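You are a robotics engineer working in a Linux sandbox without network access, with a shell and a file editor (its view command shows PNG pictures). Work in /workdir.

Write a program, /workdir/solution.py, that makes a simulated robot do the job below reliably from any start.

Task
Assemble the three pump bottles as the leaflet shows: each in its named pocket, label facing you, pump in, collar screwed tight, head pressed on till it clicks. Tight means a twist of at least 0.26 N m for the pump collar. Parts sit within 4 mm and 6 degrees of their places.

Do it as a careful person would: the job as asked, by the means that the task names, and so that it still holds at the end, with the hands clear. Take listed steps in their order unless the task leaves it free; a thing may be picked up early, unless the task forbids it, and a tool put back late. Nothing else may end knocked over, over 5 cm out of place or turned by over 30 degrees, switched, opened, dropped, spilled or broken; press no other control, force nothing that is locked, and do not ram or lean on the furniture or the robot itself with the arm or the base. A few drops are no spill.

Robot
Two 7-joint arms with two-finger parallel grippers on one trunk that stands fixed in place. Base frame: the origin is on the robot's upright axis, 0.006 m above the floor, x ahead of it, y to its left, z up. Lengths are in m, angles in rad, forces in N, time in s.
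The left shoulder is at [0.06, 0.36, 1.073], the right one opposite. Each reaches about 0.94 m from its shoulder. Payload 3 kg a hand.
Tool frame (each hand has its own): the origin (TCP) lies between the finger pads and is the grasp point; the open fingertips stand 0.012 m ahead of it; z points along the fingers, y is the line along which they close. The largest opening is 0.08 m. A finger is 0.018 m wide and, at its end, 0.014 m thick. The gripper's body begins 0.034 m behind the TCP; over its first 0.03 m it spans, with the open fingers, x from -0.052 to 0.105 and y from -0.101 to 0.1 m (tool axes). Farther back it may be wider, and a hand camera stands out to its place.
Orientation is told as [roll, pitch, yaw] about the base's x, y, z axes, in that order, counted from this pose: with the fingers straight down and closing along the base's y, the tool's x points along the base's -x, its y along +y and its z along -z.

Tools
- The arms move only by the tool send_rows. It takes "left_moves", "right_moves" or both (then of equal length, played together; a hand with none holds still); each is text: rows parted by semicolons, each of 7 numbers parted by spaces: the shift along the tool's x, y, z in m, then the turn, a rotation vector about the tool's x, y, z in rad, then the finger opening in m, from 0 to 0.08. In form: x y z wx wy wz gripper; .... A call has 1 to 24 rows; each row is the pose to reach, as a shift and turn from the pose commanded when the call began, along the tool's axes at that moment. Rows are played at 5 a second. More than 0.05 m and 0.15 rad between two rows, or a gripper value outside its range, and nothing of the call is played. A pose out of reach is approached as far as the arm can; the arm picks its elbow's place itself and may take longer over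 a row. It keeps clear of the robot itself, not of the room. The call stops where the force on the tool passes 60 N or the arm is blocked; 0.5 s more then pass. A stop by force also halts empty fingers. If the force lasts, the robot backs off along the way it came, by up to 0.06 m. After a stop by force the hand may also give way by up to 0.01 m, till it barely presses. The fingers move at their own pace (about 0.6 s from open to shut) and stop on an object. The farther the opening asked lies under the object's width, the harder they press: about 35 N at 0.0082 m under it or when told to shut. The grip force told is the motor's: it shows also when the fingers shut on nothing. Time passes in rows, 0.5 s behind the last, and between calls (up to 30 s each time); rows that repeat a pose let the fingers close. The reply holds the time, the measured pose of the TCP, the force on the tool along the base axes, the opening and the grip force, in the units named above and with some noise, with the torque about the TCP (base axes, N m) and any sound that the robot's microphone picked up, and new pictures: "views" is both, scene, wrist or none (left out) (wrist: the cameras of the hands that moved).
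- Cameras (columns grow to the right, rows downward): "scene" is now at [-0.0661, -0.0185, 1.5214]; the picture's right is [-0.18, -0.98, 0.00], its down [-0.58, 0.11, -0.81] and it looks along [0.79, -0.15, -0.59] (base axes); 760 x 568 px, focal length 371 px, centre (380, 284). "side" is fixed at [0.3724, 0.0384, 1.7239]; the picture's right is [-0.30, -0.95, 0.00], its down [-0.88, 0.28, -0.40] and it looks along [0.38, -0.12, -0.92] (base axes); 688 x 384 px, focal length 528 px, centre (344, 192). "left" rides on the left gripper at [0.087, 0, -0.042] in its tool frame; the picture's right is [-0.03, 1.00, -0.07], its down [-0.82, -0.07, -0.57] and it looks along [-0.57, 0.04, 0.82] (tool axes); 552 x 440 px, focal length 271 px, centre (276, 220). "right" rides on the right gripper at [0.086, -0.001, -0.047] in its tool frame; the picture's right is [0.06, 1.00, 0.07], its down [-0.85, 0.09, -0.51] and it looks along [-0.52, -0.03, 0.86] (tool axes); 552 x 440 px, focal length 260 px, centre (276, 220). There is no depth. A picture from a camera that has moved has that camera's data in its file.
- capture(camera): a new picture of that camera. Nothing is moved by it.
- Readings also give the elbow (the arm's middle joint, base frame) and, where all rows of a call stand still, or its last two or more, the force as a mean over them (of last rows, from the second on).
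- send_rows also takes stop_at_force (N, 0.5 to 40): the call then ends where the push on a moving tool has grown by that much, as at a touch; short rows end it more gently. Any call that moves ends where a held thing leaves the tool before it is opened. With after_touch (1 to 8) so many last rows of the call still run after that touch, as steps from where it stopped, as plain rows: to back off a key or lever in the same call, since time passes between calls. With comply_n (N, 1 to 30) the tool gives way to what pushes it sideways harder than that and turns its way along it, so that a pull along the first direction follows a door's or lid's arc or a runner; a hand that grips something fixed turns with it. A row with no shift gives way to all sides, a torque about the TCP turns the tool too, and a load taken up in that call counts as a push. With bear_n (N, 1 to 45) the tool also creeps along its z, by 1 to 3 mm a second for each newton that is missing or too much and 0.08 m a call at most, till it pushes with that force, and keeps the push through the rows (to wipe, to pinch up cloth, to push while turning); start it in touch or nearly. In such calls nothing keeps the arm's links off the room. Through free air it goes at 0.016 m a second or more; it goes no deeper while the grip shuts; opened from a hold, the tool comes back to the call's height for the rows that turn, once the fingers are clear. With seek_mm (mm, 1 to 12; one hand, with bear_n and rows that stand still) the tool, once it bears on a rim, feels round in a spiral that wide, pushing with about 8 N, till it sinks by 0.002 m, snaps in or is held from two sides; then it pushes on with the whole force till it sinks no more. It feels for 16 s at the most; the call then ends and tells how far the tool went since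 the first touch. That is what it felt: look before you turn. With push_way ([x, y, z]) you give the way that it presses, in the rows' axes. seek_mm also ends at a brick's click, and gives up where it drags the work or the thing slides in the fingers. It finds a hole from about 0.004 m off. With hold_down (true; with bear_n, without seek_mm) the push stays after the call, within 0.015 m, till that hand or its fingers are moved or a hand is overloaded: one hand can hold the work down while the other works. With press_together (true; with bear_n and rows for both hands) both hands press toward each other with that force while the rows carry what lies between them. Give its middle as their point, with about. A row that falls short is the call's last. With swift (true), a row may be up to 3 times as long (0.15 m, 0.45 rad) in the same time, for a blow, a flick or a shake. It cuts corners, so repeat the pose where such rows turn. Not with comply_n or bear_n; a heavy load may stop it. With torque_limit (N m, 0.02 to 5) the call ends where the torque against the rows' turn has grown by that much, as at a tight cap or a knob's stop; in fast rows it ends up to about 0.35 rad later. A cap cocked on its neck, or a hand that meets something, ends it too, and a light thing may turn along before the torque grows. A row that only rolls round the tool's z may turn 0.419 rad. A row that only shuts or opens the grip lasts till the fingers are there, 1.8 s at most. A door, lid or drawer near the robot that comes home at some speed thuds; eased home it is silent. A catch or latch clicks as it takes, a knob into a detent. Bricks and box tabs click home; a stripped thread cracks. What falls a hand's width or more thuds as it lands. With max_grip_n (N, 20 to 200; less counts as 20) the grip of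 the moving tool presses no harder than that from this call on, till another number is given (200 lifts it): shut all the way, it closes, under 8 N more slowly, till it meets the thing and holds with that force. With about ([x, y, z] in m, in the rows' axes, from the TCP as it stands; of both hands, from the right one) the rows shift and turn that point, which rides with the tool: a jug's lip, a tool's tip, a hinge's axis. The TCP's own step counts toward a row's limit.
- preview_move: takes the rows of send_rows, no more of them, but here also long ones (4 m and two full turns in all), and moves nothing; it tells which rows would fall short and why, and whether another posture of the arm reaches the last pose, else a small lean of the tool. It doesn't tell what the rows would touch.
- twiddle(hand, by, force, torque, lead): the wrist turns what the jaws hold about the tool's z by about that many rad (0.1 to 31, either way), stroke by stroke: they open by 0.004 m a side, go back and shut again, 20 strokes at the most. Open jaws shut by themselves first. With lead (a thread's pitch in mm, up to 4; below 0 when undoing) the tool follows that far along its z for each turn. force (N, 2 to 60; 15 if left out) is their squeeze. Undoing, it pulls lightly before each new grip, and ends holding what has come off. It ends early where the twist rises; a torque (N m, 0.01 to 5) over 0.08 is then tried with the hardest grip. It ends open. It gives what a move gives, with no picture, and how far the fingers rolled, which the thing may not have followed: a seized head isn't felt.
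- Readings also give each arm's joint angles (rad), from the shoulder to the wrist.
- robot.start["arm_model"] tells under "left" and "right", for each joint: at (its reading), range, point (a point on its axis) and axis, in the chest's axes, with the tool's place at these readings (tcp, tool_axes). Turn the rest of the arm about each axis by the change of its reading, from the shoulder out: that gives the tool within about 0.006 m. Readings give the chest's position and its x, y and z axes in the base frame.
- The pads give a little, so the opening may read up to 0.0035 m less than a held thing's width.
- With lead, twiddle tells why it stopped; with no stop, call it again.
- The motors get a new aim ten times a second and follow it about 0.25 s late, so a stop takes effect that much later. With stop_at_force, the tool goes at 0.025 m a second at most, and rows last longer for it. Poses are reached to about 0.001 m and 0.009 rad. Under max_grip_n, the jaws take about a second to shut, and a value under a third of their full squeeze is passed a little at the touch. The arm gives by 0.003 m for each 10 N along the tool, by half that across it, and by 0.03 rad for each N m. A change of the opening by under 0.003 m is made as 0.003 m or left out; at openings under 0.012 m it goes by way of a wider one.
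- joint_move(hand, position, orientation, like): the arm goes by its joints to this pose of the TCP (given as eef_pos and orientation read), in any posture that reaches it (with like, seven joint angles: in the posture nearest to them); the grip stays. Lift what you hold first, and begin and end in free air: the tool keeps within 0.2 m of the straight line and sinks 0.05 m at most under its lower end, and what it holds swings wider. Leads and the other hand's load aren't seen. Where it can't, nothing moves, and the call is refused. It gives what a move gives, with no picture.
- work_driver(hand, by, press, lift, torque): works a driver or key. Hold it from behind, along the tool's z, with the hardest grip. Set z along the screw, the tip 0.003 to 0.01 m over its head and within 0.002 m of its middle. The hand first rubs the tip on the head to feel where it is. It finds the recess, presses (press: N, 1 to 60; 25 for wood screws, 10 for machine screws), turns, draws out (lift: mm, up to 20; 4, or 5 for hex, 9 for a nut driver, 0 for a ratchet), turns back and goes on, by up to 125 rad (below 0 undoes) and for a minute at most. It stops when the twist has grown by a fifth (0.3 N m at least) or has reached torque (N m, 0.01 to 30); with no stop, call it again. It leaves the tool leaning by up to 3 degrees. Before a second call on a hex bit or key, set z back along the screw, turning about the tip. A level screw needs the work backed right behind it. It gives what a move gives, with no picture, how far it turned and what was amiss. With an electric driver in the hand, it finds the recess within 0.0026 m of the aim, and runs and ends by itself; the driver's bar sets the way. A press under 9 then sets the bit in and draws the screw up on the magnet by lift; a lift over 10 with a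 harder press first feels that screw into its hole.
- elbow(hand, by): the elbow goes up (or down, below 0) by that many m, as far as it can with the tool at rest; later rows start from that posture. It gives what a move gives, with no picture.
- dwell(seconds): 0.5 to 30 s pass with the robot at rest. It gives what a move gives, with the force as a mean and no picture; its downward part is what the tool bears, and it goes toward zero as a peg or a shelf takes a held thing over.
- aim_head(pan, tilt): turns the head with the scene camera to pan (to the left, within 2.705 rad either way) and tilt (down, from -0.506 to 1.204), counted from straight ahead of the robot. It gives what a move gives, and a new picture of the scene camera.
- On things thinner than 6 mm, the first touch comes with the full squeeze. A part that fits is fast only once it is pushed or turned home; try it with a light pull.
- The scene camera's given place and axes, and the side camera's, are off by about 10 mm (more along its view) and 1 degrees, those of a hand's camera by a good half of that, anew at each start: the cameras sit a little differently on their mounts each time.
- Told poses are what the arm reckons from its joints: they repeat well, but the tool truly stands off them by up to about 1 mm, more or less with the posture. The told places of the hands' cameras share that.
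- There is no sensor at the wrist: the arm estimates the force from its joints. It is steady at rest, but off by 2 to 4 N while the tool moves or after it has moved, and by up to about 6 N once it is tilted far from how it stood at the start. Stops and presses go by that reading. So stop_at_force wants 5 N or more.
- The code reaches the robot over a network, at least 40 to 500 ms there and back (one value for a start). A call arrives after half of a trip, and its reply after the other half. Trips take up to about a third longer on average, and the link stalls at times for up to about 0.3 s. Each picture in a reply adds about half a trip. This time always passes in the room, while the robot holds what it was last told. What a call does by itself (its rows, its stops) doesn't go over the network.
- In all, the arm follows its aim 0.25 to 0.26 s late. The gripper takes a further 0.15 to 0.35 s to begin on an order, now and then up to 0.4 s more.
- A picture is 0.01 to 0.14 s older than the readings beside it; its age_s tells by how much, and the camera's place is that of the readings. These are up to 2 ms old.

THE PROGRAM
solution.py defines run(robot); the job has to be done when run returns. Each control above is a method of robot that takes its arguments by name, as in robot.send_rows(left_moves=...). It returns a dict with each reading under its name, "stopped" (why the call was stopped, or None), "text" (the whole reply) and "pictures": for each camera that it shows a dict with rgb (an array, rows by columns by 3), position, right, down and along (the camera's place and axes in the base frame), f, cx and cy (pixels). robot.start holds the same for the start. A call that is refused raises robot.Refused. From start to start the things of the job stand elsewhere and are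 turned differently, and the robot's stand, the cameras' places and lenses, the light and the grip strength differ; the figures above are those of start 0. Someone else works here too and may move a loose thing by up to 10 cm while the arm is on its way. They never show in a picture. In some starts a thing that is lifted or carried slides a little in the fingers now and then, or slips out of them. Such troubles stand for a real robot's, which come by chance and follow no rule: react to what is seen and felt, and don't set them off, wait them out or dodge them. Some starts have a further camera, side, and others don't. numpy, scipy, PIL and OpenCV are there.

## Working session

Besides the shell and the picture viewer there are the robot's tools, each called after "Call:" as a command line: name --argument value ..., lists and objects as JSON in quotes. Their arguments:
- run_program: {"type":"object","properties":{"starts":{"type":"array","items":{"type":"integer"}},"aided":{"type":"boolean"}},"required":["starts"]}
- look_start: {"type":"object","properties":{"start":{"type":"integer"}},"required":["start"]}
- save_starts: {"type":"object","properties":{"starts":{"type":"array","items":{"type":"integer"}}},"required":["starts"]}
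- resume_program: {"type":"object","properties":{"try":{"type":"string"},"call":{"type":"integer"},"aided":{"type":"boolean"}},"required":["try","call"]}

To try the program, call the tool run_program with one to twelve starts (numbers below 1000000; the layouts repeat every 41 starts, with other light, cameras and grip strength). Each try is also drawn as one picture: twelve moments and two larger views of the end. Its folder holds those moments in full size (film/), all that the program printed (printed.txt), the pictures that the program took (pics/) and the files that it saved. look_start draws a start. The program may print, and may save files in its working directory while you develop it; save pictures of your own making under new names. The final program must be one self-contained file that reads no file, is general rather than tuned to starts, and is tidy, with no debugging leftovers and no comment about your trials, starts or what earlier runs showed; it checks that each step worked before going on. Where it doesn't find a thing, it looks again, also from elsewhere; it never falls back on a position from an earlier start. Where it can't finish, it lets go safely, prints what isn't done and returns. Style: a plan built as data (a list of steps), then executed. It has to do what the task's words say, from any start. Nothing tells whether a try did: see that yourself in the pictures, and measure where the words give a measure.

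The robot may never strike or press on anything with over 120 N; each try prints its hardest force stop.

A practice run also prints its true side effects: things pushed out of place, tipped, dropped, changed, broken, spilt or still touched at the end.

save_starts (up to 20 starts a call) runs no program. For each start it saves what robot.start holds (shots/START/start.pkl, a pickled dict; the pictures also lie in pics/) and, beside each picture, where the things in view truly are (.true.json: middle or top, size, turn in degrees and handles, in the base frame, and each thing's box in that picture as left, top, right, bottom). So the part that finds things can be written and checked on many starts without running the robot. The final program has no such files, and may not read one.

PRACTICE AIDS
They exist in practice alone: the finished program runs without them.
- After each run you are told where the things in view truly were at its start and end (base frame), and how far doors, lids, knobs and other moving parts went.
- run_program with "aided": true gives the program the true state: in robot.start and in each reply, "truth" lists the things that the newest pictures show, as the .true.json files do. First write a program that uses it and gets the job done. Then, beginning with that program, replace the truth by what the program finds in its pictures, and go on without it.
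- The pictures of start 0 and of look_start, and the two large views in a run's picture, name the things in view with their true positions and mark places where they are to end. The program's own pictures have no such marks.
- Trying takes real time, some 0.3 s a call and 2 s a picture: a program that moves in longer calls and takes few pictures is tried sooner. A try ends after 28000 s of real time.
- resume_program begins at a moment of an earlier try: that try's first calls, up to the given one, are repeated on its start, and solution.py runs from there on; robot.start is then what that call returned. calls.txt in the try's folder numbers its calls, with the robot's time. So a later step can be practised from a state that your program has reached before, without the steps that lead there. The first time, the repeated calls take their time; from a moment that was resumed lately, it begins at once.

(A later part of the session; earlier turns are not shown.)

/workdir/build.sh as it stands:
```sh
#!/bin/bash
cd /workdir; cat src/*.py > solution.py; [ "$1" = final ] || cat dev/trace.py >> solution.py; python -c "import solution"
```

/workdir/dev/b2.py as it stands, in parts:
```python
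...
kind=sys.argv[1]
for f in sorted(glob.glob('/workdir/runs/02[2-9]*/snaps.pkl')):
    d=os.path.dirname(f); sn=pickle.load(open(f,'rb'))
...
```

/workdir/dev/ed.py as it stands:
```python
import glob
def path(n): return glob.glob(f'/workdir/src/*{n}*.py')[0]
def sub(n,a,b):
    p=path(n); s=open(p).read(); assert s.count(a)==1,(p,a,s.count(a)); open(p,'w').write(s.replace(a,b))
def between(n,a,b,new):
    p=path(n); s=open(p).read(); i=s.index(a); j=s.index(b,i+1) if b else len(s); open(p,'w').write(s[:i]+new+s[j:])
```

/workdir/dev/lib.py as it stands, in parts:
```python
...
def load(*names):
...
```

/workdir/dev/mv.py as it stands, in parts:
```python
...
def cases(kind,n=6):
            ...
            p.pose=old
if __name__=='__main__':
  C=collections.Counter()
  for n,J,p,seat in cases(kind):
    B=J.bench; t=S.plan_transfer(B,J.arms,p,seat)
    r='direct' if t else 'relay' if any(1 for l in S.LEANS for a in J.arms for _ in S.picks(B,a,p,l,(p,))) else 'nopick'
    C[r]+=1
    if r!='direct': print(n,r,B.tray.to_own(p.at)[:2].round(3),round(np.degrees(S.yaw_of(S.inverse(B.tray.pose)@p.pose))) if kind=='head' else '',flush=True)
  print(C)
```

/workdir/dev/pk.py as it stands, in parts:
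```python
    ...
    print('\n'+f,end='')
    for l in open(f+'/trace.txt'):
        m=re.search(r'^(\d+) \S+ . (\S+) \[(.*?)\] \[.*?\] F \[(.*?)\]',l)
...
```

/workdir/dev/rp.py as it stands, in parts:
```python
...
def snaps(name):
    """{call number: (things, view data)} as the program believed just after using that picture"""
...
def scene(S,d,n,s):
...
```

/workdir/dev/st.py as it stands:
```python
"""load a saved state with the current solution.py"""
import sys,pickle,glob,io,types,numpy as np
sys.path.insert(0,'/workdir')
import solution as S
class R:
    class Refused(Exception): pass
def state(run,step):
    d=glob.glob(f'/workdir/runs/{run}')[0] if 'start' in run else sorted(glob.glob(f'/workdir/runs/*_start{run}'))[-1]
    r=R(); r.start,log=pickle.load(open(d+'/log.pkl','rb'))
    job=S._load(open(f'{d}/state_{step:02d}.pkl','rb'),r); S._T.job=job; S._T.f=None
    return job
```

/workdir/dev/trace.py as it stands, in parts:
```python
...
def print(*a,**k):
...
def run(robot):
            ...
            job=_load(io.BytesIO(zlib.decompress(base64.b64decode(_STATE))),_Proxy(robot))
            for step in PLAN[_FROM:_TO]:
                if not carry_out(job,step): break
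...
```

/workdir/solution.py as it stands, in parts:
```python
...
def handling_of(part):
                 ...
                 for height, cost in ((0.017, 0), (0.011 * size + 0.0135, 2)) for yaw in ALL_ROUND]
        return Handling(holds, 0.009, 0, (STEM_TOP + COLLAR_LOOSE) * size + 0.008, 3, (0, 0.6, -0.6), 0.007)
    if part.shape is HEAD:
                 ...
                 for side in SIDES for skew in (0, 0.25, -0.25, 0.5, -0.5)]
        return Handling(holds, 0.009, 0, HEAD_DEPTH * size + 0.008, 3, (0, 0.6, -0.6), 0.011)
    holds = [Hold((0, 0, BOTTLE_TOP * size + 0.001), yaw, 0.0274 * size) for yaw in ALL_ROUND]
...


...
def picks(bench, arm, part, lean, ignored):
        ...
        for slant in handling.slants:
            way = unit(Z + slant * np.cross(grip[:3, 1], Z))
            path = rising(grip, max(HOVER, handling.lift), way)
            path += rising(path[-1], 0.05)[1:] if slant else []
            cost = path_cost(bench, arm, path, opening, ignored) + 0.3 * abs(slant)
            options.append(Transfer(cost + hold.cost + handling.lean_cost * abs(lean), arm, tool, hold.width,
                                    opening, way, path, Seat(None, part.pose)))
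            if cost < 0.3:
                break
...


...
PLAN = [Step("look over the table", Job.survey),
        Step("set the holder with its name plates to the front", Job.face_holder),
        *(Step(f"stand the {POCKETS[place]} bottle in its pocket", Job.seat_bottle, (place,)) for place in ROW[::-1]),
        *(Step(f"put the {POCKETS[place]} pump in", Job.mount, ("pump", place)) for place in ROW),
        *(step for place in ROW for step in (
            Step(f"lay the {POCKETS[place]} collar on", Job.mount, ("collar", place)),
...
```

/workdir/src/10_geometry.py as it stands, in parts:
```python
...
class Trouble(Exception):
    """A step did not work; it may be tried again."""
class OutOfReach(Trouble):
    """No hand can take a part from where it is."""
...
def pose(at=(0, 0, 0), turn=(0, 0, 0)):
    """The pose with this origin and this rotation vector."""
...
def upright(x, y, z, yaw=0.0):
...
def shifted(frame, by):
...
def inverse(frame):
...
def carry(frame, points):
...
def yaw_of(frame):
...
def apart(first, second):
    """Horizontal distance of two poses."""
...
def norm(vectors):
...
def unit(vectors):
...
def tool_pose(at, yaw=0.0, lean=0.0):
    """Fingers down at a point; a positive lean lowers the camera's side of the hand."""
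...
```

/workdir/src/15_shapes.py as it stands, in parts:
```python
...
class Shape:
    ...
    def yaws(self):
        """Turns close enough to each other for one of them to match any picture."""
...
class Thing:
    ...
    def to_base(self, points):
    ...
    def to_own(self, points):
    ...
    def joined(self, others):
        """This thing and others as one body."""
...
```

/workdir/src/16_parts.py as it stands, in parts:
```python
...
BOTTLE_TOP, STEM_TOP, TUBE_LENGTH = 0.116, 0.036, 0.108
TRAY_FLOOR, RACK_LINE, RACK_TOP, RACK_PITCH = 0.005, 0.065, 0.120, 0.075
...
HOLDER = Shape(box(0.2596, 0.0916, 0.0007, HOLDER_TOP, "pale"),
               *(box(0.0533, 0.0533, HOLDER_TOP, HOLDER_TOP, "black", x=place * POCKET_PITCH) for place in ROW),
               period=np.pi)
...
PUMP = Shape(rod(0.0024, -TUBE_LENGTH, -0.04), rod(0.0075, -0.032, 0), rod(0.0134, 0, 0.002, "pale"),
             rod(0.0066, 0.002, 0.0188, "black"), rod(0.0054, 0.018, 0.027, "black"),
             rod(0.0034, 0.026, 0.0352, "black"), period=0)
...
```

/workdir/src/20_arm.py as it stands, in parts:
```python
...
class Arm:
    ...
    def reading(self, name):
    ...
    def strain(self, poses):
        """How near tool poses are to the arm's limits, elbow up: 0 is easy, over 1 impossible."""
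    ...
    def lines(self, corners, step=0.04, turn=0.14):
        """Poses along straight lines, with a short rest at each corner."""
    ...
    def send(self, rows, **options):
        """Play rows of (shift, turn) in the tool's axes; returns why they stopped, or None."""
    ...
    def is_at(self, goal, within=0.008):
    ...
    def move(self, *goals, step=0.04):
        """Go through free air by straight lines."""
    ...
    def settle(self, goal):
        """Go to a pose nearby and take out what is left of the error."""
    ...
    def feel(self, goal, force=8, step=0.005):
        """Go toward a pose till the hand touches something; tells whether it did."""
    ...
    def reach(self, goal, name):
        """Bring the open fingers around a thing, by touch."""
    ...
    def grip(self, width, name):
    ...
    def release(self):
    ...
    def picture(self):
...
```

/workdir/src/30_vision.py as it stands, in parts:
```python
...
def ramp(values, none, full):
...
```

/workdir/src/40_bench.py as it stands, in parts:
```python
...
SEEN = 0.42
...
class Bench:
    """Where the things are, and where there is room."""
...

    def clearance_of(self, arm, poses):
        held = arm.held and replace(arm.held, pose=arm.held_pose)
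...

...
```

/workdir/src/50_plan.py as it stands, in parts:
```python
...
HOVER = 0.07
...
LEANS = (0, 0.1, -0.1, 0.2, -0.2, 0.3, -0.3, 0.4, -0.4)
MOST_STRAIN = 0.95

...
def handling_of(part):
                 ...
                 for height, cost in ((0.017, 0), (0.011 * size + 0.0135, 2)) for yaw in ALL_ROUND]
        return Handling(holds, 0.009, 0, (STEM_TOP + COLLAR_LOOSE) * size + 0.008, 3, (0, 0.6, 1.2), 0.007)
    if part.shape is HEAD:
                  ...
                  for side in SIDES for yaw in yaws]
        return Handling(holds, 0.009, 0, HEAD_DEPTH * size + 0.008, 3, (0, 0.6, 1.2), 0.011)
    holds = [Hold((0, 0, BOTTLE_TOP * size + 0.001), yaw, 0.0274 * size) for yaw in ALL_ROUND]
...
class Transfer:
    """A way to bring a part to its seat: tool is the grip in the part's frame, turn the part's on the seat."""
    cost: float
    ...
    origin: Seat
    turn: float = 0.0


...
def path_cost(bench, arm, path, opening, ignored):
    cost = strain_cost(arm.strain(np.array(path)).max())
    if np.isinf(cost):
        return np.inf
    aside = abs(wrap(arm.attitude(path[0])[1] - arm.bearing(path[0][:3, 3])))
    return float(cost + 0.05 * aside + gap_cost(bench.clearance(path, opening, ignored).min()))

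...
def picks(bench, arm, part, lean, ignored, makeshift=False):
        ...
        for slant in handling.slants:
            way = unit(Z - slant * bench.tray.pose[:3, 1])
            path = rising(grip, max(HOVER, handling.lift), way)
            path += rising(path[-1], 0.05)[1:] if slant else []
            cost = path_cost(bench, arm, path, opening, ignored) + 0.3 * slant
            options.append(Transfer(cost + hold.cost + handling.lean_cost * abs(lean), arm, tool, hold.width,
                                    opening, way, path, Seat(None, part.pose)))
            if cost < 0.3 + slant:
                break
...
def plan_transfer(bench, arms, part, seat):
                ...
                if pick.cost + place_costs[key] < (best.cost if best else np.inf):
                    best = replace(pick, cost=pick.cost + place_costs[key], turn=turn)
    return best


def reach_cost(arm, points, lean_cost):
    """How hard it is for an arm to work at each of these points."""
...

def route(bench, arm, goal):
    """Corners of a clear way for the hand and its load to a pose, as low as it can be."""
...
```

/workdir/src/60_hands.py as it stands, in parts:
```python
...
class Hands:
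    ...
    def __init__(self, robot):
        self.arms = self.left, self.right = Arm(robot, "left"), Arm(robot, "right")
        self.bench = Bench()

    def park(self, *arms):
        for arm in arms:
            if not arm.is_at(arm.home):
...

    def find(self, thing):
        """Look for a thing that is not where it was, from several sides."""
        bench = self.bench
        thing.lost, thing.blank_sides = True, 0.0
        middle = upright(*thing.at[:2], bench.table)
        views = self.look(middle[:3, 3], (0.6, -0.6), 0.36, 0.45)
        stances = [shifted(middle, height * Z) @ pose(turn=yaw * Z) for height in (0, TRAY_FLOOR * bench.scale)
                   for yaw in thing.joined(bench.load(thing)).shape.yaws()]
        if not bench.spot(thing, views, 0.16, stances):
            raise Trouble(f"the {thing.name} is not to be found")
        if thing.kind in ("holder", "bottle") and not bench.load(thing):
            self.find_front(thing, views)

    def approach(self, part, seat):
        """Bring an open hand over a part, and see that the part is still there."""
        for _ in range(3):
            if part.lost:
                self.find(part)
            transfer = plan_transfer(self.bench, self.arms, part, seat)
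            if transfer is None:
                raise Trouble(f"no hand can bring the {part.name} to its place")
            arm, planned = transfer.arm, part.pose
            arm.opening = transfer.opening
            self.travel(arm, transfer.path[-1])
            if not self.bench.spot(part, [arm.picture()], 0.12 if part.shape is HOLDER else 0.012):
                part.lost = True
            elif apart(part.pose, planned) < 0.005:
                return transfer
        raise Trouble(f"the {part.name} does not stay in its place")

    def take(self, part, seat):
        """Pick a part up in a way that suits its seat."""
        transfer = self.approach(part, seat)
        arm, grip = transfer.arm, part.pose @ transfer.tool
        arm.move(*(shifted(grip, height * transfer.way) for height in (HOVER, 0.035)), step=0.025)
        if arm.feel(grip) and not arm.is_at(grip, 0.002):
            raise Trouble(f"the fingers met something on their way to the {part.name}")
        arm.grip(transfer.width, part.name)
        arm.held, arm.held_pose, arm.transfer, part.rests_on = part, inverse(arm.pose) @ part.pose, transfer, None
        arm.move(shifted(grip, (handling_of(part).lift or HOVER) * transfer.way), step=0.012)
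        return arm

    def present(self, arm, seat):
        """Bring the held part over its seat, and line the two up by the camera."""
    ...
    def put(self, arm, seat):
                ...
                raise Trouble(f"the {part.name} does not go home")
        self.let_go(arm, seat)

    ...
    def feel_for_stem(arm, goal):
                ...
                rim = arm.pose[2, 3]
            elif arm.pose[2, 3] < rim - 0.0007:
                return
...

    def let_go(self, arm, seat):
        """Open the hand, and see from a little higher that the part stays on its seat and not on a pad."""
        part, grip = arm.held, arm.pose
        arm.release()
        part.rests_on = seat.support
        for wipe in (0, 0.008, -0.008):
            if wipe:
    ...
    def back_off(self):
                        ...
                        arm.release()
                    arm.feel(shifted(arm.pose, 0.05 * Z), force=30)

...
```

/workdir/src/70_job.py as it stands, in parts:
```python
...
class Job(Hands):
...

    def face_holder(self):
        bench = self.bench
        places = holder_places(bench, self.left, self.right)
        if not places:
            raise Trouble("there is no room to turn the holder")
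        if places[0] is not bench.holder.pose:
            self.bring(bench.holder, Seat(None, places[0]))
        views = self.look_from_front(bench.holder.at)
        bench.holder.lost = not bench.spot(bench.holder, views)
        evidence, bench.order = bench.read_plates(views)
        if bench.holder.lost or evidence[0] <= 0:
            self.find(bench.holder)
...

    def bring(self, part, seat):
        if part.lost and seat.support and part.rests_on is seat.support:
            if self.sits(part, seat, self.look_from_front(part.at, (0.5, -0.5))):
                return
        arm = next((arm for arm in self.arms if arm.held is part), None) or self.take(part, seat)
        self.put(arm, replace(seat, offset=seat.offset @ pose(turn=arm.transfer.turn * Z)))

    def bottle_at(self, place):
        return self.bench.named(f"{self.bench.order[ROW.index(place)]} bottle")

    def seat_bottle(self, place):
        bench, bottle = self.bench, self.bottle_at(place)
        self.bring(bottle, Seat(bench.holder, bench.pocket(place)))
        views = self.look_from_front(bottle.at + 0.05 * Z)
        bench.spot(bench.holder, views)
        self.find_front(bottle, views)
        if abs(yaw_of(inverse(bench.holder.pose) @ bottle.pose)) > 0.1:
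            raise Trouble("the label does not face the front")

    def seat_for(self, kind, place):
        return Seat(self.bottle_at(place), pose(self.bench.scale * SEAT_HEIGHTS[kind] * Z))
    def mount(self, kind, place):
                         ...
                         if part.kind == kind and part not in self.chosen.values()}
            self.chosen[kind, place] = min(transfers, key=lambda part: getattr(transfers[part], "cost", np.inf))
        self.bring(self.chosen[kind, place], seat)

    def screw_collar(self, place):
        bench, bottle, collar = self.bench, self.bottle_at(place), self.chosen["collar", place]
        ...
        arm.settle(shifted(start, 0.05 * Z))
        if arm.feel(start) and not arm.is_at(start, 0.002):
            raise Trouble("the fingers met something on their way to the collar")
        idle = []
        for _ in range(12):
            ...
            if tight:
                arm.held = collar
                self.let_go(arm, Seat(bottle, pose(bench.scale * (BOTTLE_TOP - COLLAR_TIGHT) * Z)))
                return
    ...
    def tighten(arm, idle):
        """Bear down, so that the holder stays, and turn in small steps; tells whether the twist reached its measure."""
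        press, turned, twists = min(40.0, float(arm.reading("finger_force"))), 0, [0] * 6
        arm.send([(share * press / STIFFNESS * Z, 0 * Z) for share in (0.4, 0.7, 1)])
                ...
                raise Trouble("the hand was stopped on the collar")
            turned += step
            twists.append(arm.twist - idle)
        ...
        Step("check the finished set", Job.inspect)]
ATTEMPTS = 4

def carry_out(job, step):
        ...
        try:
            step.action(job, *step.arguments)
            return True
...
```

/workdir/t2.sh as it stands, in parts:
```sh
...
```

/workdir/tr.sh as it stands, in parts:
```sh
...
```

```bash
cd /workdir/dev; python - <<'EOF'
from ed import *
sub('50','way = unit(Z - slant * bench.tray.pose[:3, 1])','way = unit(Z + slant * np.cross(grip[:3, 1], Z))')
sub('50','+ 0.3 * slant\n','+ 0.3 * abs(slant)\n')
sub('50','if cost < 0.3 + slant:','if cost < 0.3:')
sub('50','3, (0, 0.6, 1.2), 0.007)','3, (0, 0.6, -0.6), 0.007)')
sub('50','3, (0, 0.6, 1.2), 0.011)','3, (0, 0.6, -0.6), 0.011)')
sub('50','''def reach_cost(''','''def can_go_on(bench, arms, part, stop, seat):
    """Whether a part could easily be brought to its seat if it stood at another pose."""
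    actual, part.pose = part.pose, stop
    transfer = plan_transfer(bench, arms, part, seat)
    part.pose = actual
    return transfer is not None and transfer.cost < 4


def plan_stopover(bench, arms, part, seat):
    """A free spot on the table where a part can be set down and taken anew, or None."""
    spots = GROUND[::6, ::6][bench.room[::6, ::6] > 0.045] + bench.table * Z
    spots = spots[bench.free_radius(spots, part) > 0.06]
    spots = spots[np.argsort(norm(spots - bench.holder.at) + spots[:, 0])]
    for spot, turn in itertools.product(spots[:12:2], (0, 0.8, -0.8, 1.6, -1.6)):
        stop = Seat(None, upright(*spot, yaw_of(seat.pose) + turn))
        if can_go_on(bench, arms, part, stop.pose, seat) and plan_transfer(bench, arms, part, stop):
            return stop
    return None


def plan_rake(bench, arm, pump_pose, collar, goal):
    """Tool poses that put the tip of a held pump into a collar, draw it to a point and come out, or None."""
    pump, options = Thing("pump", PUMP, pump_pose, bench.scale), []
    for turn, lean in itertools.product((0, 0.25, -0.25, 0.5, -0.5), (0.45, 0.6, 0.75)):
        tool = tool_pose((0, 0, 0), yaw_of(bench.tray.pose) + np.pi / 2 + turn, lean)
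        axis, near_tip = (tool @ pump_pose)[:3, 2], carry(tool @ pump_pose, (0.009 - TUBE_LENGTH * bench.scale) * Z)
        corners = [shifted(tool, at + 0.0155 * bench.scale * Z - near_tip + out * axis)
                   for at, out in ((goal, 0.04), (collar.at, 0.02), (collar.at, 0), (goal, 0), (goal, 0.04))]
        path = np.array(arm.lines(corners, 0.02))
        gap = bench.clearance(path, 0.013, (collar, arm.held), pump).min()
        options.append((strain_cost(arm.strain(path).max()) + gap_cost(gap) + 2 * (1 - axis[2]) + abs(turn), corners))
    cost, corners = min(options, key=lambda option: option[0])
    return corners if np.isfinite(cost) else None


def rake_goal(bench, arms, collar, seat):
    """The nearest point on the tray to which a collar can slide and from which it can be taken, or None."""
    goals = bench.tray.to_base([(x, y, TRAY_FLOOR) for x in np.linspace(-0.08, 0.08, 9) for y in (-0.005, -0.025)])
    ways = collar.at + np.linspace(0.2, 1, 9)[:, None, None] * (goals - collar.at)
    tightness = ramp(np.min([bench.free_radius(points, collar) for points in ways], axis=0), 0.025, 0)
    return next((goal for goal in goals[np.argsort(norm(goals - collar.at) + tightness)]
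                 if can_go_on(bench, arms, collar, pose(goal), seat)), None)


def reach_cost(''')
sub('40','''    def clearance_of(''','''    def free_radius(self, spots, part):
        """For each spot, the horizontal distance to the nearest foot of anything but this part."""
        points = np.vstack([thing.to_base(thing.shape.points) for thing in self.things if thing is not part])
        return norm((spots[:, None] - points[points[:, 2] < self.table + 0.04])[..., :2]).min(axis=1)

    def clearance_of(''')
EOF
cd ..; ./build.sh; cd dev; python - <<'EOF'
s=open('mv.py').read()
i=s.index("if __name__")
open('mv.py','w').write(s[:i]+'''if __name__=='__main__':
  C=collections.Counter()
  for n,J,p,seat in cases(kind,int(sys.argv[3])):
    B=J.bench; t0=time.time(); t=S.plan_transfer(B,J.arms,p,seat)
    r='direct' if t else 'relay' if any(1 for l in S.LEANS for a in J.arms for _ in S.picks(B,a,p,l,(p,),True)) else 'nopick'
    if r=='relay' and not S.plan_stopover(B,J.arms,p,seat): r='norelay'
    if r in('nopick','norelay') and kind=='collar':
        g=S.rake_goal(B,J.arms,p,seat)
        r='nogoal' if g is None else 'rake' if S.plan_rake(B,J.right,S.inverse(S.tool_pose((0,0,.0175))),p,g) else 'norake'
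    C[r]+=1
    if r[:2]=='no': print(n,r,B.tray.to_own(p.at)[:2].round(3),round(np.degrees(S.yaw_of(S.inverse(B.tray.pose)@p.pose))) if kind=='head' else sum(t.kind==kind and t.rests_on is B.tray for t in B.things),'%.0fs'%(time.time()-t0),flush=True)
  print(C)
''')
EOF
export OMP_NUM_THREADS=1 OPENBLAS_NUM_THREADS=1; (timeout 570 python mv.py head 1 6 > /tmp/a0 2>&1 & timeout 570 python mv.py collar 1 3 > /tmp/a1 2>&1; wait); cat /tmp/a0 /tmp/a1 | sed 's/^0.._start//' | paste -sd'|' | fold -w 3000
```

```text
202 norelay [-0.023  0.01 ] 178 34s|202 norelay [0.015 0.019] -167 31s|203 norelay [0.005 0.006] -72 34s|203 norelay [0.067 0.002] 78 31s|206 nopick [0.064 0.053] 34 0s|205 nopick [0.033 0.028] -74 0s|208 norelay [0.034 0.013] -103 26s|Counter({'direct': 48, 'relay': 17, 'norelay': 5, 'nopick': 2})|Counter({'rake': 51, 'direct': 24})
```

```bash
cd /workdir/dev; python - <<'EOF'
from ed import *
between('50','def plan_stopover','def plan_rake','''def plan_stopover(bench, arms, part, seat):
    """A free spot on the table or the tray where a part can be set down and taken anew, or None."""
    spots = np.vstack([GROUND[::12, ::12][bench.room[::12, ::12] > 0.045] + bench.table * Z,
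                       bench.tray.to_base([(x, -0.06, TRAY_FLOOR) for x in np.linspace(-0.07, 0.07, 5)])])
    spots = spots[bench.free_radius(spots, part) > 0.044]
    handiness = norm(spots - part.at) + spots[:, 0] - np.minimum(norm(spots - bench.holder.at), 0.25)
    for spot, turn in itertools.product(spots[np.argsort(handiness)[:6]], (0, 0.8, -0.8, 1.6, -1.6, 2.4, -2.4)):
        stop = Seat(None, upright(*spot, yaw_of(seat.pose) + turn))
        if plan_transfer(bench, arms, part, stop) and can_go_on(bench, arms, part, stop.pose, seat):
            return stop
    return None


''')
EOF
cd ..; ./build.sh; cd dev
export OMP_NUM_THREADS=1 OPENBLAS_NUM_THREADS=1; (timeout 570 python mv.py head 1 6 > /tmp/a0 2>&1 & timeout 570 python mv.py head 2 6 > /tmp/a1 2>&1; wait); cat /tmp/a0 /tmp/a1 | sed 's/^0.._start//' | paste -sd'|' | fold -w 3000
```

```text
206 nopick [0.064 0.053] 34 0s|205 nopick [0.033 0.028] -74 0s|Counter({'direct': 48, 'relay': 22, 'nopick': 2})|202 nopick [0.014 0.033] -177 0s|208 nopick [-0.026  0.039] -85 0s|Counter({'direct': 47, 'relay': 23, 'nopick': 2})
```

```bash
cd /workdir/dev; python - <<'EOF'
from ed import *
sub('50','''tool is the grip in the part's frame, turn the part's on the seat."""''','''tool is the grip in the part's frame, path the hand's way out from it."""''')
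sub('50','    turn: float = 0.0\n','    seat: Seat = None\n')
sub('50','''                    best = replace(pick, cost=pick.cost + place_costs[key], turn=turn)''','''                    best = replace(pick, cost=pick.cost + place_costs[key],
                                   seat=Seat(seat.support, seat.offset @ pose(turn=turn * Z)))''')
sub('50','draw it to a point and come out, or None."""','draw it to a point and come out."""')
sub('50','''    return corners if np.isfinite(cost) else None
''','''    if np.isinf(cost):
        raise Trouble(f"not even a tube reaches the {collar.name}")
    return corners
''')
sub('50','from which it can be taken, or None."""','from which it can be taken."""')
sub('50','''    return next((goal for goal in goals[np.argsort(norm(goals - collar.at) + tightness)]
                 if can_go_on(bench, arms, collar, pose(goal), seat)), None)
''','''    for goal in goals[np.argsort(norm(goals - collar.at) + tightness)]:
        if can_go_on(bench, arms, collar, pose(goal), seat):
            return goal
    raise Trouble(f"there is no better place for the {collar.name}")
''')
sub('50','''def route(''','''def way_out(bench, arm):
    """The direction in which a hand can rise: slanting, if the rack is above it."""
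    others = [thing for thing in bench.things if thing is not bench.tray]
    return max((unit(Z + slant * np.cross(arm.pose[:3, 1], Z)) for slant in SLANTS),
               key=lambda way: min(0, *bench.clearance(rising(arm.pose, HOVER, way)[1:], arm.width, others)))


def route(''')
sub('50','MOST_STRAIN = 0.95','SLANTS = (0, 0.6, -0.6)\nMOST_STRAIN = 0.95')
sub('50','3, (0, 0.6, -0.6), 0.007)','3, SLANTS, 0.007)')
sub('50','3, (0, 0.6, -0.6), 0.011)','3, SLANTS, 0.011)')
between('60','    def find(self','    def present(','''    def find(self, thing):
        """Look for a thing that is not where it was, from several sides."""
        bench = self.bench
        thing.lost, thing.blank_sides = True, 0.0
        middle = upright(*thing.at[:2], bench.table)
        views = self.look(middle[:3, 3], np.add((0.6, -0.6), next(self.glances)), 0.36, 0.45)
        heights = (RACK_TOP,) if thing.shape is PUMP else (0, TRAY_FLOOR)
        stances = [shifted(middle, height * bench.scale * Z) @ pose(turn=yaw * Z) for height in heights
                   for yaw in thing.joined(bench.load(thing)).shape.yaws()]
        if not bench.spot(thing, views, 0.16, stances):
            raise Trouble(f"the {thing.name} is not to be found")
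        if thing.kind in ("holder", "bottle") and not bench.load(thing):
            self.find_front(thing, views)

    def approach(self, part, seat, arms):
        """Bring an open hand over a part, and see that the part is still there."""
        for least in (0.65 if part.shape is HOLDER else SEEN, SEEN, SEEN):
            if part.lost:
                self.find(part.rests_on if part.shape is PUMP and part.rests_on is self.bench.tray else part)
            transfer = plan_transfer(self.bench, arms, part, seat)
            if transfer is None:
                raise OutOfReach(f"no hand can bring the {part.name} to its place")
            arm, planned = transfer.arm, part.pose
            arm.opening = transfer.opening
            self.travel(arm, transfer.path[-1])
            part.lost = not self.bench.spot(part, [arm.picture()]) or part.agreement < least
            if not part.lost and apart(part.pose, planned) < 0.005:
                return transfer
        raise Trouble(f"the {part.name} does not stay in its place")

    def take(self, part, seat, arms=None):
        """Pick a part up in a way that suits its seat."""
        transfer = self.approach(part, seat, arms or self.arms)
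        arm, grip = transfer.arm, part.pose @ transfer.tool
        arm.move(*(shifted(grip, height * transfer.way) for height in (HOVER, 0.035)), step=0.025)
        arm.reach(grip, part.name)
        arm.grip(transfer.width, part.name)
        arm.held, arm.held_pose, arm.transfer, part.rests_on = part, inverse(arm.pose) @ part.pose, transfer, None
        arm.move(shifted(grip, (handling_of(part).lift or HOVER) * transfer.way), step=0.012)
        return arm

    def deliver(self):
        """Put what is held where it was meant to go."""
        for arm in self.arms:
            if arm.held:
                self.put(arm, arm.transfer.seat)

''')
sub('60','''        self.bench = Bench()

    def park''','''        self.bench = Bench()
        self.glances = itertools.cycle((0, 0.4, -0.4))

    def park''')
sub('60','rim - 0.0007','rim - 0.00025')
sub('60','self.let_go(arm, seat)','self.let_go(arm, part, seat)')
sub('60','def let_go(self, arm, seat):','def let_go(self, arm, part, seat):')
sub('60','''        part, grip = arm.held, arm.pose
        arm.release()
        part.rests_on = seat.support
''','''        grip, part.rests_on, part.lost = arm.pose, seat.support, True
        arm.release()
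''')
sub('60','''                    arm.feel(shifted(arm.pose, 0.05 * Z), force=30)''','''                    if arm.pose[2, 3] < self.bench.table + 0.28:
                        arm.feel(shifted(arm.pose, HOVER * way_out(self.bench, arm)), force=30)''')
between('70','    def face_holder','        views = self.look_from_front(bench.holder.at)','''    def face_holder(self):
        bench = self.bench
        if bench.holder.lost:
            self.find(bench.holder)
        place = next((place for place in holder_places(bench, self.left, self.right)[:40]
                      if plan_transfer(bench, self.arms, bench.holder, Seat(None, place))), None)
        if place is None:
            raise Trouble("there is no room to turn the holder")
        if place is not bench.holder.pose:
            self.bring(bench.holder, Seat(None, place))
''')
between('70','    def bring(','    def bottle_at','''    def bring(self, part, seat):
        """Get a part onto its seat, if need be by way of another place."""
        if seat.support and part.lost and apart(part.pose, seat.pose) < 0.02:
            part.rests_on = seat.support
            if not self.sits(part, seat, self.look_from_front(seat.pose[:3, 3], (0.5, -0.5))):
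                part.rests_on = None
        if seat.support and part.rests_on is seat.support:
            return
        try:
            self.take(part, seat)
        except OutOfReach:
            stop = part.kind in ("bottle", "head") and plan_stopover(self.bench, self.arms, part, seat)
            if not stop:
                raise
            self.take(part, stop)
            self.deliver()
            self.take(part, seat)
        self.deliver()

''')
sub('70','''            raise Trouble("the label does not face the front")''','''            bottle.rests_on = None
            raise Trouble("the label does not face the front")''')
between('70','            self.chosen[kind, place] = min(','    def screw_collar','''            part = min(transfers, key=lambda part: getattr(transfers[part], "cost", np.inf))
            if kind == "collar" and transfers[part] is None:
                self.rake(part, place)
            self.chosen[kind, place] = part
        try:
            self.bring(self.chosen[kind, place], seat)
        except OutOfReach:
            del self.chosen[kind, place]
            raise

    def rake(self, collar, place):
        """Draw a collar out from under the rack with the tube of a pump, and put the pump back."""
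        bench, pump = self.bench, self.chosen["pump", place]
        goal = rake_goal(bench, self.arms, collar, self.seat_for("collar", place))
        arm = self.take(pump, self.seat_for("pump", place), [self.right])
        outside, over, *stroke = plan_rake(bench, arm, arm.held_pose, collar, goal)
        self.travel(arm, outside)
        arm.move(over, step=0.015)
        view, planned = arm.picture(), collar.at - pump.to_base(-TUBE_LENGTH * Z)
        bench.spot_in_hand(arm, view)
        if bench.spot(collar, [view]):
            change = collar.at - pump.to_base(-TUBE_LENGTH * Z) - planned
            arm.settle(shifted(over, change))
            arm.move(*(shifted(corner, change) for corner in stroke), step=0.006)
        arm.move(outside, step=0.015)
        collar.pose = pose(goal)
        collar.lost = not bench.spot(collar, [arm.picture()])
        self.deliver()

''')
sub('70','''        if arm.feel(start) and not arm.is_at(start, 0.002):
            raise Trouble("the fingers met something on their way to the collar")
''','''        arm.reach(start, collar.name)
''')
sub('70','''                arm.held = collar
                self.let_go(arm, Seat''','''                self.let_go(arm, collar, Seat''')
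between('70','        press, turned, twists =','            turned += step','''        press, turned, twists, stops = min(40.0, float(arm.reading("finger_force"))), 0, [0] * 6, 0
        bearing_down = [(share * press / STIFFNESS * Z, 0 * Z) for share in (0.4, 0.7, 1)]
        arm.send(bearing_down)
        while turned < STROKE:
            step = 0.1 if np.mean(twists[-2:]) < 0.15 else 0.035
            feed = (press - arm.reading("ft_force")[2]) / STIFFNESS
            if arm.send([(np.clip(feed, -0.003, 0.003) * Z, step * Z)]):
                stops += 1
                if stops > 2 or arm.send(bearing_down):
                    raise Trouble("the hand was stopped on the collar")
''')
sub('70','''            step.action(job''','''            job.deliver()
            step.action(job''')
sub('70','ATTEMPTS = 4','ATTEMPTS = 5')
EOF
cd ..; ./build.sh; cd dev; cat > hh.py <<'EOF'
from lib import *
import rp,os,re
S=load()
for f in sorted(glob.glob('/workdir/runs/02[2-9]*/snaps.pkl')):
    d=os.path.dirname(f); sn=pickle.load(open(f,'rb')); ns=list(sn)
    n=next(int(l.split()[0]) for l in open(d+'/trace.txt') if 'approach.picture' in l)
    B,v=rp.scene(S,d,n,sn[n]); B.holder.pose=old=sn[ns[ns.index(n)-1]]['things'][0][1]
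    r=B.spot(B.holder,[v]); print(d[-12:],r,round(B.holder.agreement,2),((B.holder.at-old[:3,3])*1e3).round(1))
EOF
python hh.py
```

```text
023_start200 True 0.84 [-1.7  0.2  0. ]
023_start201 True 0.89 [-0.5  1.2 -0. ]
023_start202 True 0.93 [-0.9  0.7  0. ]
023_start203 True 0.92 [ 0.   0.1 -0. ]
023_start205 False 0.17 [0. 0. 0.]
023_start206 False 0.4 [0. 0. 0.]
024_start201 True 0.89 [ 0.   0.9 -0. ]
024_start205 True 0.94 [ 0.3 -0.5  0. ]
024_start206 True 0.83 [-0.7  0.1  0. ]
024_start207 True 0.86 [-0.4  0.1  0. ]
024_start208 True 0.9 [-0.5  0.5  0. ]
024_start209 True 0.85 [-0.   1.5  0. ]
```

```bash
cd /workdir; python - <<'EOF'
s=open('dev/trace.py').read()
s=s.replace("""            for step in PLAN[_FROM:_TO]:""","""            job.glances=itertools.cycle((0,.4,-.4))
            for a in job.arms: a.aim=a.pose; a.opening=0. if a.held else min(a.width,.08)
            for step in PLAN[_FROM:_TO]:""")
open('dev/trace.py','w').write(s)
EOF
cat > resume.sh <<'EOF'
#!/bin/bash
# resume.sh rundir from to
cd /workdir; ./build.sh; python - "$@" >> solution.py <<'PY'
import sys,zlib,base64
d,a,b=sys.argv[1:4]
print('_STATE=%r\n_FROM=%s;_TO=%s'%(base64.b64encode(zlib.compress(open(f'runs/{d}/state_{int(a):02d}.pkl','rb').read(),9)),a,b))
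PY
grep "== STEP $2 " runs/$1/trace.txt; wc -c solution.py
EOF
chmod +x resume.sh; ./resume.sh 024_start209 10 11; sed -n 248,252p runs/024_start209/calls.txt | cut -c1-120
```

```text
== STEP 10 lay the middle collar on after call 236
114420 solution.py
248 477.7 s capture
249 480.5 s send_rows
250 480.8 s capture
251 487.4 s send_rows
252 494.0 s send_rows
```

Call:
resume_program --try "024_start209" --call 249 --aided true

```text
start 209: the program ran to its end; ended at 528 s after 23 calls; force stops 0; side effects: none; picture: runs/025_start209/film.png
truly, at the start (base frame, m): stone bottle holder middle [0.78, 0.173, 0.751], turned -169.0 degrees; brown shampoo bottle middle [0.619, 0.542, 0.799], turned 75.0 degrees; pump with dip tube middle [0.776, -0.056, 0.821], turned 109.0 degrees; green conditioner bottle middle [0.734, 0.501, 0.799], turned -21.0 degrees; pump with dip tube middle [0.787, -0.134, 0.821], turned -16.0 degrees; blue body wash bottle middle [0.695, 0.368, 0.799], turned 26.0 degrees; pump with dip tube middle [0.798, -0.212, 0.821], turned -103.0 degrees; pump collar middle [0.7, -0.09, 0.747], turned 81.0 degrees; pump head middle [0.627, -0.053, 0.749], turned -154.0 degrees; pump collar middle [0.726, -0.161, 0.747], turned -9.0 degrees; pump head middle [0.627, -0.155, 0.749], turned -131.0 degrees; pump collar middle [0.748, -0.206, 0.747], turned 39.0 degrees; pump head middle [0.662, -0.208, 0.749], turned -41.0 degrees; pump tray middle [0.719, -0.143, 0.795], turned -82.0 degrees
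truly, at the end (base frame, m): stone bottle holder middle [0.602, 0.14, 0.751], turned -83.0 degrees; brown shampoo bottle middle [0.591, 0.227, 0.804], turned -83.0 degrees; pump with dip tube middle [0.613, 0.052, 0.827], turned 124.0 degrees; green conditioner bottle middle [0.602, 0.14, 0.804], turned -83.0 degrees; pump with dip tube middle [0.591, 0.226, 0.827], turned 18.0 degrees; blue body wash bottle middle [0.612, 0.052, 0.804], turned -85.0 degrees; pump with dip tube middle [0.602, 0.141, 0.827], turned -86.0 degrees; pump collar middle [0.591, 0.227, 0.861], turned -7.0 degrees; pump head middle [0.63, -0.054, 0.749], turned -153.0 degrees; pump collar middle [0.782, -0.103, 0.747], turned -10.0 degrees; pump head middle [0.631, -0.156, 0.749], turned -130.0 degrees; pump collar middle [0.602, 0.14, 0.868], turned 67.0 degrees; pump head middle [0.666, -0.209, 0.749], turned -40.0 degrees; pump tray middle [0.723, -0.144, 0.795], turned -81.0 degrees; bottle tray middle [0.696, 0.471, 0.741], turned -72.0 degrees
Trying to lay the middle collar on: no hand can bring the third collar to its place.
clock 527.5 calls 23 cpu 7
```

```bash
cd /workdir; ./resume.sh 024_start209 10 21
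```

```text
== STEP 10 lay the middle collar on after call 236
114420 solution.py
```

Call:
resume_program --try "024_start209" --call 249 --aided true

```text
start 209: the program ran to its end; ended at 1049 s after 334 calls; force stops 1, the hardest at 60 N; side effects: none; picture: runs/026_start209/film.png
truly, at the start (base frame, m): stone bottle holder middle [0.78, 0.173, 0.751], turned -169.0 degrees; brown shampoo bottle middle [0.619, 0.542, 0.799], turned 75.0 degrees; pump with dip tube middle [0.776, -0.056, 0.821], turned 109.0 degrees; green conditioner bottle middle [0.734, 0.501, 0.799], turned -21.0 degrees; pump with dip tube middle [0.787, -0.134, 0.821], turned -16.0 degrees; blue body wash bottle middle [0.695, 0.368, 0.799], turned 26.0 degrees; pump with dip tube middle [0.798, -0.212, 0.821], turned -103.0 degrees; pump collar middle [0.7, -0.09, 0.747], turned 81.0 degrees; pump head middle [0.627, -0.053, 0.749], turned -154.0 degrees; pump collar middle [0.726, -0.161, 0.747], turned -9.0 degrees; pump head middle [0.627, -0.155, 0.749], turned -131.0 degrees; pump collar middle [0.748, -0.206, 0.747], turned 39.0 degrees; pump head middle [0.662, -0.208, 0.749], turned -41.0 degrees; pump tray middle [0.719, -0.143, 0.795], turned -82.0 degrees
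truly, at the end (base frame, m): stone bottle holder middle [0.608, 0.145, 0.751], turned -85.0 degrees; brown shampoo bottle middle [0.599, 0.232, 0.804], turned -85.0 degrees; pump with dip tube middle [0.616, 0.057, 0.827], turned 131.0 degrees; green conditioner bottle middle [0.608, 0.145, 0.804], turned -85.0 degrees; pump with dip tube middle [0.599, 0.232, 0.827], turned 17.0 degrees; blue body wash bottle middle [0.616, 0.057, 0.804], turned -85.0 degrees; pump with dip tube middle [0.609, 0.145, 0.827], turned -56.0 degrees; pump collar middle [0.599, 0.232, 0.861], turned -7.0 degrees; pump head middle [0.586, 0.23, 0.905], turned -85.0 degrees; pump collar middle [0.616, 0.057, 0.861], turned -54.0 degrees; pump head middle [0.595, 0.144, 0.905], turned -86.0 degrees; pump collar middle [0.608, 0.145, 0.861], turned -14.0 degrees; pump head middle [0.603, 0.056, 0.905], turned -85.0 degrees; bottle tray middle [0.696, 0.471, 0.741], turned -72.0 degrees; pump tray middle [0.724, -0.144, 0.795], turned -81.0 degrees
Trying to lay the middle collar on: no hand can bring the third collar to its place.
Trying to lay the middle collar on: the second collar does not go home.
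Trying to lay the middle collar on: the second collar does not go home.
Trying to lay the middle collar on: the second collar does not go home.
clock 1048.3 calls 334 cpu 28
```

```bash
cd /workdir; ./t2.sh 209 'go home' 22 36; echo; ./tr.sh 209 12 1 all | grep -v PIC | cut -c1-150 | head -50
```

```text
 plan third collar None
!! Trying to lay the middle collar on: no hand can bring the third collar to its place.
7 r feel [.6628 -.1198 1.0579] [-.003 .208 -.6] F [-1.2 -2.8 -.9] M -.07 w .08 0
 plan second collar right cost 1.3 lean .2 at [. . .017] way [-.5 -.1 .9]
 plan third collar None
 plan second collar right cost 1.3 lean .2 at [. . .017] way [-.5 -.1 .9]
8 r travel.move [.712 -.214 .8647] [-.003 -.195 .234] F [-.2 -2.2 -.7] M .21 w .047 0
9 PIC right take.approach.picture
 spot second collar True .82 moved [ 1.1 -.2 . ] .0 err [-.7 -.1 -.2] yaw 0 tilt 0/0
10 r take.move [.7309 -.2105 .7853] [.005 -.202 .229] F [-.5 -.8 -1.3] M .14 w .047 0
11 r reach.feel [.7485 -.2067 .7548] [-.004 -.202 .23] F [-1.9 .1 -1.7] M .17 w .047 0
12 r take.grip [.7484 -.2065 .7548] [-.004 -.202 .23] F [-1.9 .2 -1.7] M .17 w .0372 48
13 r take.move [.7136 -.2138 .8145] [-.004 -.202 .23] F [-.4 -1.6 -.3] M .15 w .0372 48
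14 r travel.move [.6034 .1387 .9286] [.001 -.199 .643] F [-.1 -1.6 -.5] M .38 w .0372 48
15 PIC right put.present.picture
 inhand second collar .64 [-.2 -.6 -1.1] [-. . .] err [-3.5 -2.4 .8] yaw 0 tilt 0/0
 spot holder True .76 moved [-.6 .5 . ] -.4 err [-.5 -.2 .6] yaw -0 tilt 0/0
 spot green bottle True .74 moved [-.2 .5 . ] .0 err [-.7 .3 -.1] yaw -0 tilt 0/0
16 r settle.move [.601 .1398 .9271] [-.002 -.208 .636] F [.8 -1.7 -.8] M .07 w .0372 48
17 r settle.move [.6011 .14 .9258] [-.002 -.208 .636] F [.7 -1.6 -.3] M .07 w .0372 48
18 r put.feel [.6014 .1406 .8955] [-.003 -.206 .636] F [.0 .1 -2.1] M .03 w .0372 48 TOUCH
19 r put.seek [.5967 .1384 .8819] [-.016 -.209 .639] F [-.6 .5 -.8] M .13 w .0372 48 : [-.0045 -.0022 -.0138] row 4: it sank and bears again or is held from two sides
!! Trying to lay the middle collar on: the second collar does not go home.
20 r feel [.5972 .1378 .9514] [-.016 -.209 .637] F [1.0 -1.2 -1.6] M .14 w .0372 48
21 r travel.move [.6006 .1403 .926] [-.004 -.206 .635] F [-.7 .1 -1.5] M .04 w .0372 48
22 PIC right put.present.picture
 inhand second collar .58 [ . -.2 .2] [ . -. -.] err [-3.1 -3. 1. ] yaw 0 tilt 0/0
 spot holder True .75 moved [ . -.4 . ] -.1 err [-.5 -.6 .6] yaw -1 tilt 0/0
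 spot green bottle True .71 moved [-1. .5 . ] .0 err [-1.4 -.1 -.1] yaw -1 tilt 0/0
23 r put.feel [.6009 .1409 .8957] [-.004 -.206 .635] F [-1.5 -1.5 .1] M .21 w .0372 48 TOUCH
24 r put.seek [.6037 .1416 .8962] [.0 -.202 .637] F [-.1 .4 2.8] M .13 w .0372 48 : [.0028 .0007 .0008]
!! Trying to lay the middle collar on: the second collar does not go home.
25 r feel [.6042 .1407 .9637] [.0 -.201 .635] F [-.1 .9 -1.1] M .08 w .0372 47
26 r travel.move [.6001 .1401 .9254] [-.005 -.206 .635] F [.7 1.3 -.8] M .12 w .0372 48
27 PIC right put.present.picture
 inhand second collar .70 [-.1 -.5 .1] [-.3 2.1 -. ] err [-3.5 -2.7 1.3] yaw 0 tilt 2/0
 spot holder True .74 moved [.6 . . ] .3 err [ .2 -.6 .6] yaw -0 tilt 0/0
 spot green bottle True .74 moved [1.3 1.1 . ] .0 err [ 1.5 .5 -.1] yaw -0 tilt 0/0
28 r settle.move [.603 .1412 .9264] [-.009 -.232 .637] F [-.2 1.0 -1.4] M .14 w .0372 48
29 r put.feel [.6035 .1403 .8958] [-.009 -.232 .637] F [-1.1 -.7 -.1] M .18 w .0372 47 TOUCH
30 r put.seek [.6037 .1399 .8959] [-.007 -.239 .619] F [-1.8 -.5 5.7] M .29 w .0372 48 : [-.0001 -.0008 .0002]
!! Trying to lay the middle collar on: the second collar does not go home.
31 r feel [.6037 .1394 .963] [-.009 -.239 .637] F [-1.6 -2.3 -1.2] M .23 w .0372 48
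32 r travel.move [.6032 .1409 .9252] [-.007 -.239 .655] F [1.8 -.4 -.7] M .21 w .0372 48
33 PIC right put.present.picture
 inhand second collar .66 [. .9 .1] [ . . -.] err [-3.7 -3.1 1. ] yaw 0 tilt 0/1
 spot holder True .74 moved [-. -.2 . ] .1 err [ .2 -.8 .6] yaw -0 tilt 0/0
 spot green bottle True .69 moved [1.6 .4 . ] .0 err [ 1.8 -.5 -.1] yaw -0 tilt 0/0
34 r settle.move [.6043 .1394 .9264] [-.007 -.239 .655] F [1.3 -.7 -1.2] M .11 w .0372 48
35 r settle.move [.6039 .1393 .9256] [-.016 -.236 .647] F [1.0 -.2 -.9] M .17 w .0372 48
36 r settle.move [.6038 .1394 .9257] [-.016 -.236 .647] F [.9 -.1 -.8] M .17 w .0372 48
37 r put.feel [.6041 .1399 .8957] [-.011 -.239 .646] F [.3 -.5 1.3] M .12 w .0372 48 TOUCH
38 r put.seek [.5987 .1399 .882] [-.011 -.234 .646] F [-.4 -1.1 .5] M .22 w .0372 48 : [-.0049 -.0001 -.0137] row 4: it sank and bears again or is held from two sides
39 r let_go.release [.5986 .1399 .882] [-.011 -.234 .646] F [-.7 -1.0 .4] M .22 w .0633 0
40 r let_go.move [.5987 .1399 .8994] [-.011 -.234 .646] F [-.2 -.7 -1.3] M .11 w .0633 0
41 PIC right put.let_go.picture
 spot holder True .71 moved [-.3 . . ] -.1 err [-.1 -.8 .6] yaw -0 tilt 0/0
 axis second collar .70 [-. . 1.1] .0 err [-.1 -.8 1.1] yaw 0 tilt 0/0
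42 r let_go.move [.5982 .1392 .9515] [-.011 -.234 .646] F [1.0 .5 .0] M .15 w .0633 0

== STEP 12 lay the right collar on after call 123
 plan third collar None
 plan third collar right cost 0.5 lean 0.1 at [0. 0. 0.017] way [-0.5 -0.1 0.9]
 plan first pump right cost 0.4 lean 0.0 at [0. 0. 0.0175] way [0. 0. 1.]
124 713.3 r approach.travel.move [0.6143 0.0562 1.0075] [0.0 -0.002 0.615] F [-0.6 0.0 -0.3] M 0.07 w 0.0338 0
125 spot first pump True 0.84 moved [0.4 0.6 0. ] 0.0 err [ 0.3 0. -0. ] yaw 0 tilt 0/0
126 716.4 r rake.take.move [0.6146 0.0553 0.9175] [0.0 -0.004 0.615] F [1.1 -1.2 0.2] M 0.15 w 0.0338 0
127 718.7 r take.reach.feel [0.6147 0.0552 0.8823] [0.0 -0.002 0.615] F [-0.8 -0.8 0.6] M 0.15 w 0.0338 0
128 720.3 r rake.take.grip [0.6148 0.0553 0.8821] [0.0 -0.002 0.615] F [-0.7 -0.8 0.5] M 0.14 w 0.0135 48
129 723.3 r rake.take.move [0.6156 0.0562 1.0067] [0.003 0.005 0.614] F [-0.6 -1.3 -0.7] M 0.26 w 0.0135 48
130 726.7 r rake.travel.move [0.6452 -0.1326 0.9003] [-0.002 -0.449 0.14] F [1.7 -1.4 -1.5] M 0.25 w 0.0135 48
131 728.6 r mount.rake.move [0.7179 -0.1133 0.8816] [-0.002 -0.449 0.138] F [0.3 -1.4 -2.2] M 0.23 w 0.0135 48
132 inhand first pump 0.64 [ 0.4 -1. 0.8] [ 0. -0. 0.] err [-0.7 -0.7 0.4] yaw 0 tilt 26/25
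132 spot third collar True 0.72 moved [2.3 0.3 0. ] 0.0 err [-0.3 -0.8 -0.2] yaw 0 tilt 0/0
133 730.1 r rake.settle.move [0.72 -0.1122 0.8823] [-0.004 -0.447 0.138] F [1.0 -0.3 -2.3] M 0.22 w 0.0135 48
134 735.6 r mount.rake.move [0.6503 -0.1318 0.895] [-0.004 -0.447 0.138] F [0.5 -1.1 -1.5] M 0.15 w 0.0135 48
135 736.7 r mount.rake.move [0.6478 -0.1321 0.9001] [-0.004 -0.447 0.138] F [0.6 -1.7 -1.5] M 0.14 w 0.0135 48
136 737.7 r mount.rake.move [0.6456 -0.1326 0.8988] [0.007 -0.456 0.134] F [0.9 -2.1 -1.6] M 0.1 w 0.0135 48
137 spot third collar True 0.76 moved [5.6 2.3 0. ] 0.0 err [-0.9 0.2 -0.2] yaw 0 tilt 0/0
138 741.3 r present.travel.move [0.6137 0.0557 1.0088] [0.0 -0.004 0.613] F [0.7 -1.6 -0.1] M 0.27 w 0.0135 47
139 inhand first pump 0.67 [-0. 0.2 -0.8] [-0. -0. -0.] err [ 0.5 -0.4 -0.3] yaw 0 tilt 0/0
139 spot holder True 0.75 moved [-0.1 0.2 0. ] -0.1 err [-0.3 -0.8 0.6] yaw 0 tilt 0/0
139 spot blue bottle True 0.64 moved [ 0.3 -0. 0. ] 0.0 err [ 0. -0.4 -0.1] yaw 1 tilt 0/0
140 742.9 r present.settle.move [0.615 0.0557 1.0067] [-0.002 -0.005 0.613] F [1.1 -2.4 -0.3] M 0.31 w 0.0135 48
141 743.8 r present.settle.move [0.615 0.0555 1.0077] [-0.002 -0.005 0.613] F [1.1 -2.8 -0.3] M 0.28 w 0.0135 48
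142 749.4 r deliver.put.feel [0.6142 0.0555 0.8874] [-0.002 -0.005 0.613] F [-0.8 -1.3 0.8] M 0.23 w 0.0135 48
143 750.5 r deliver.put.feel [0.6148 0.0558 0.8824] [0.0 0.0 0.613] F [-0.6 -2.1 7.0] M 0.29 w 0.0135 48
144 752.3 r put.let_go.release [0.6148 0.0558 0.8825] [0.004 0.003 0.612] F [-0.4 -1.2 0.2] M 0.36 w 0.0395 0
145 753.4 r put.let_go.move [0.6141 0.0559 0.8982] [0.004 0.002 0.612] F [-0.3 -0.6 -1.1] M 0.18 w 0.0395 0
146 spot holder True 0.75 moved [0.1 0.2 0. ] 0.0 err [-0.2 -0.6 0.6] yaw 0 tilt 0/0
 axis first pump 0.78 [-0.1 -0.1 0.5] -0.0 err [-0.2 -0.3 0.5] yaw 0 tilt 0/0
147 755.4 r put.let_go.move [0.6151 0.0556 0.9506] [0.004 0.003 0.612] F [1.2 -2.2 -1.3] M 0.15 w 0.0395 0
 plan third collar right cost 0.5 lean 0.1 at [0. 0. 0.017] way [-0.5 0. 0.9]
148 758.3 r approach.travel.move [0.6855 -0.1205 0.8649] [0.002 -0.105 0.002] F [0.6 -2.0 -0.5] M 0.16 w 0.0465 0
149 spot third collar True 0.83 moved [ 0.1 -0. 0. ] 0.0 err [-0.8 0.2 -0.2] yaw 0 tilt 0/0
150 760.4 r bring.take.move [0.7035 -0.1205 0.7845] [0.0 -0.101 0.002] F [0.7 -0.1 -1.0] M 0.43 w 0.0465 0
151 762.6 r take.reach.feel [0.7209 -0.1207 0.7544] [0.0 -0.101 0.002] F [-0.2 -1.6 -2.1] M 0.24 w 0.0465 0
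152 764.1 r bring.take.grip [0.721 -0.1212 0.7545] [0.0 -0.101 0.002] F [-0.3 -1.8 -2.0] M 0.29 w 0.0365 48
153 766.1 r bring.take.move [0.6846 -0.1212 0.8145] [0.0 -0.101 0.002] F [-0.1 -1.3 -0.4] M 0.05 w 0.0365 48
154 769.3 r present.travel.move [0.6151 0.0565 0.927] [-0.002 -0.101 0.613] F [0.9 -1.7 -1.3] M 0.22 w 0.0365 48
155 inhand third collar 0.78 [-0. -1. -0.1] [ 0. -0. -0.] err [-0.4 -0.9 0.4] yaw 0 tilt 0/0
155 spot holder True 0.76 moved [ 0.2 -0.1 0. ] -0.0 err [-0. -0.7 0.6] yaw 0 tilt 0/0
155 spot blue bottle True 0.71 moved [0.4 0.3 0. ] 0.0 err [ 0.3 -0. -0.1] yaw 1 tilt 0/0
156 773.1 r deliver.put.feel [0.6161 0.0563 0.8808] [-0.001 -0.103 0.613] F [-0.4 -2.0 -1.4] M 0.22 w 0.0365 48 TOUCH
157 774.5 r put.let_go.release [0.615 0.0562 0.8811] [-0.001 -0.103 0.613] F [0.1 -2.4 -1.1] M 0.21 w 0.0625 0
158 775.6 r put.let_go.move [0.6159 0.0564 0.8996] [-0.001 -0.103 0.613] F [-0.8 -0.9 0.3] M 0.26 w 0.0625 0
159 spot holder True 0.76 moved [-0.2 -0.2 0. ] 0.0 err [-0.2 -0.8 0.6] yaw 0 tilt 0/0
 axis third collar 0.82 [-0. 0. 0.2] 0.0 err [-0.2 -0.4 0.1] yaw 0 tilt 0/0
160 777.5 r put.let_go.move [0.6162 0.056 0.9511] [0.0 -0.101 0.618] F [-0.7 -1.1 -0.6] M 0.14 w 0.0625 0
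== STEP 13 screw the right collar tight after call 160
```

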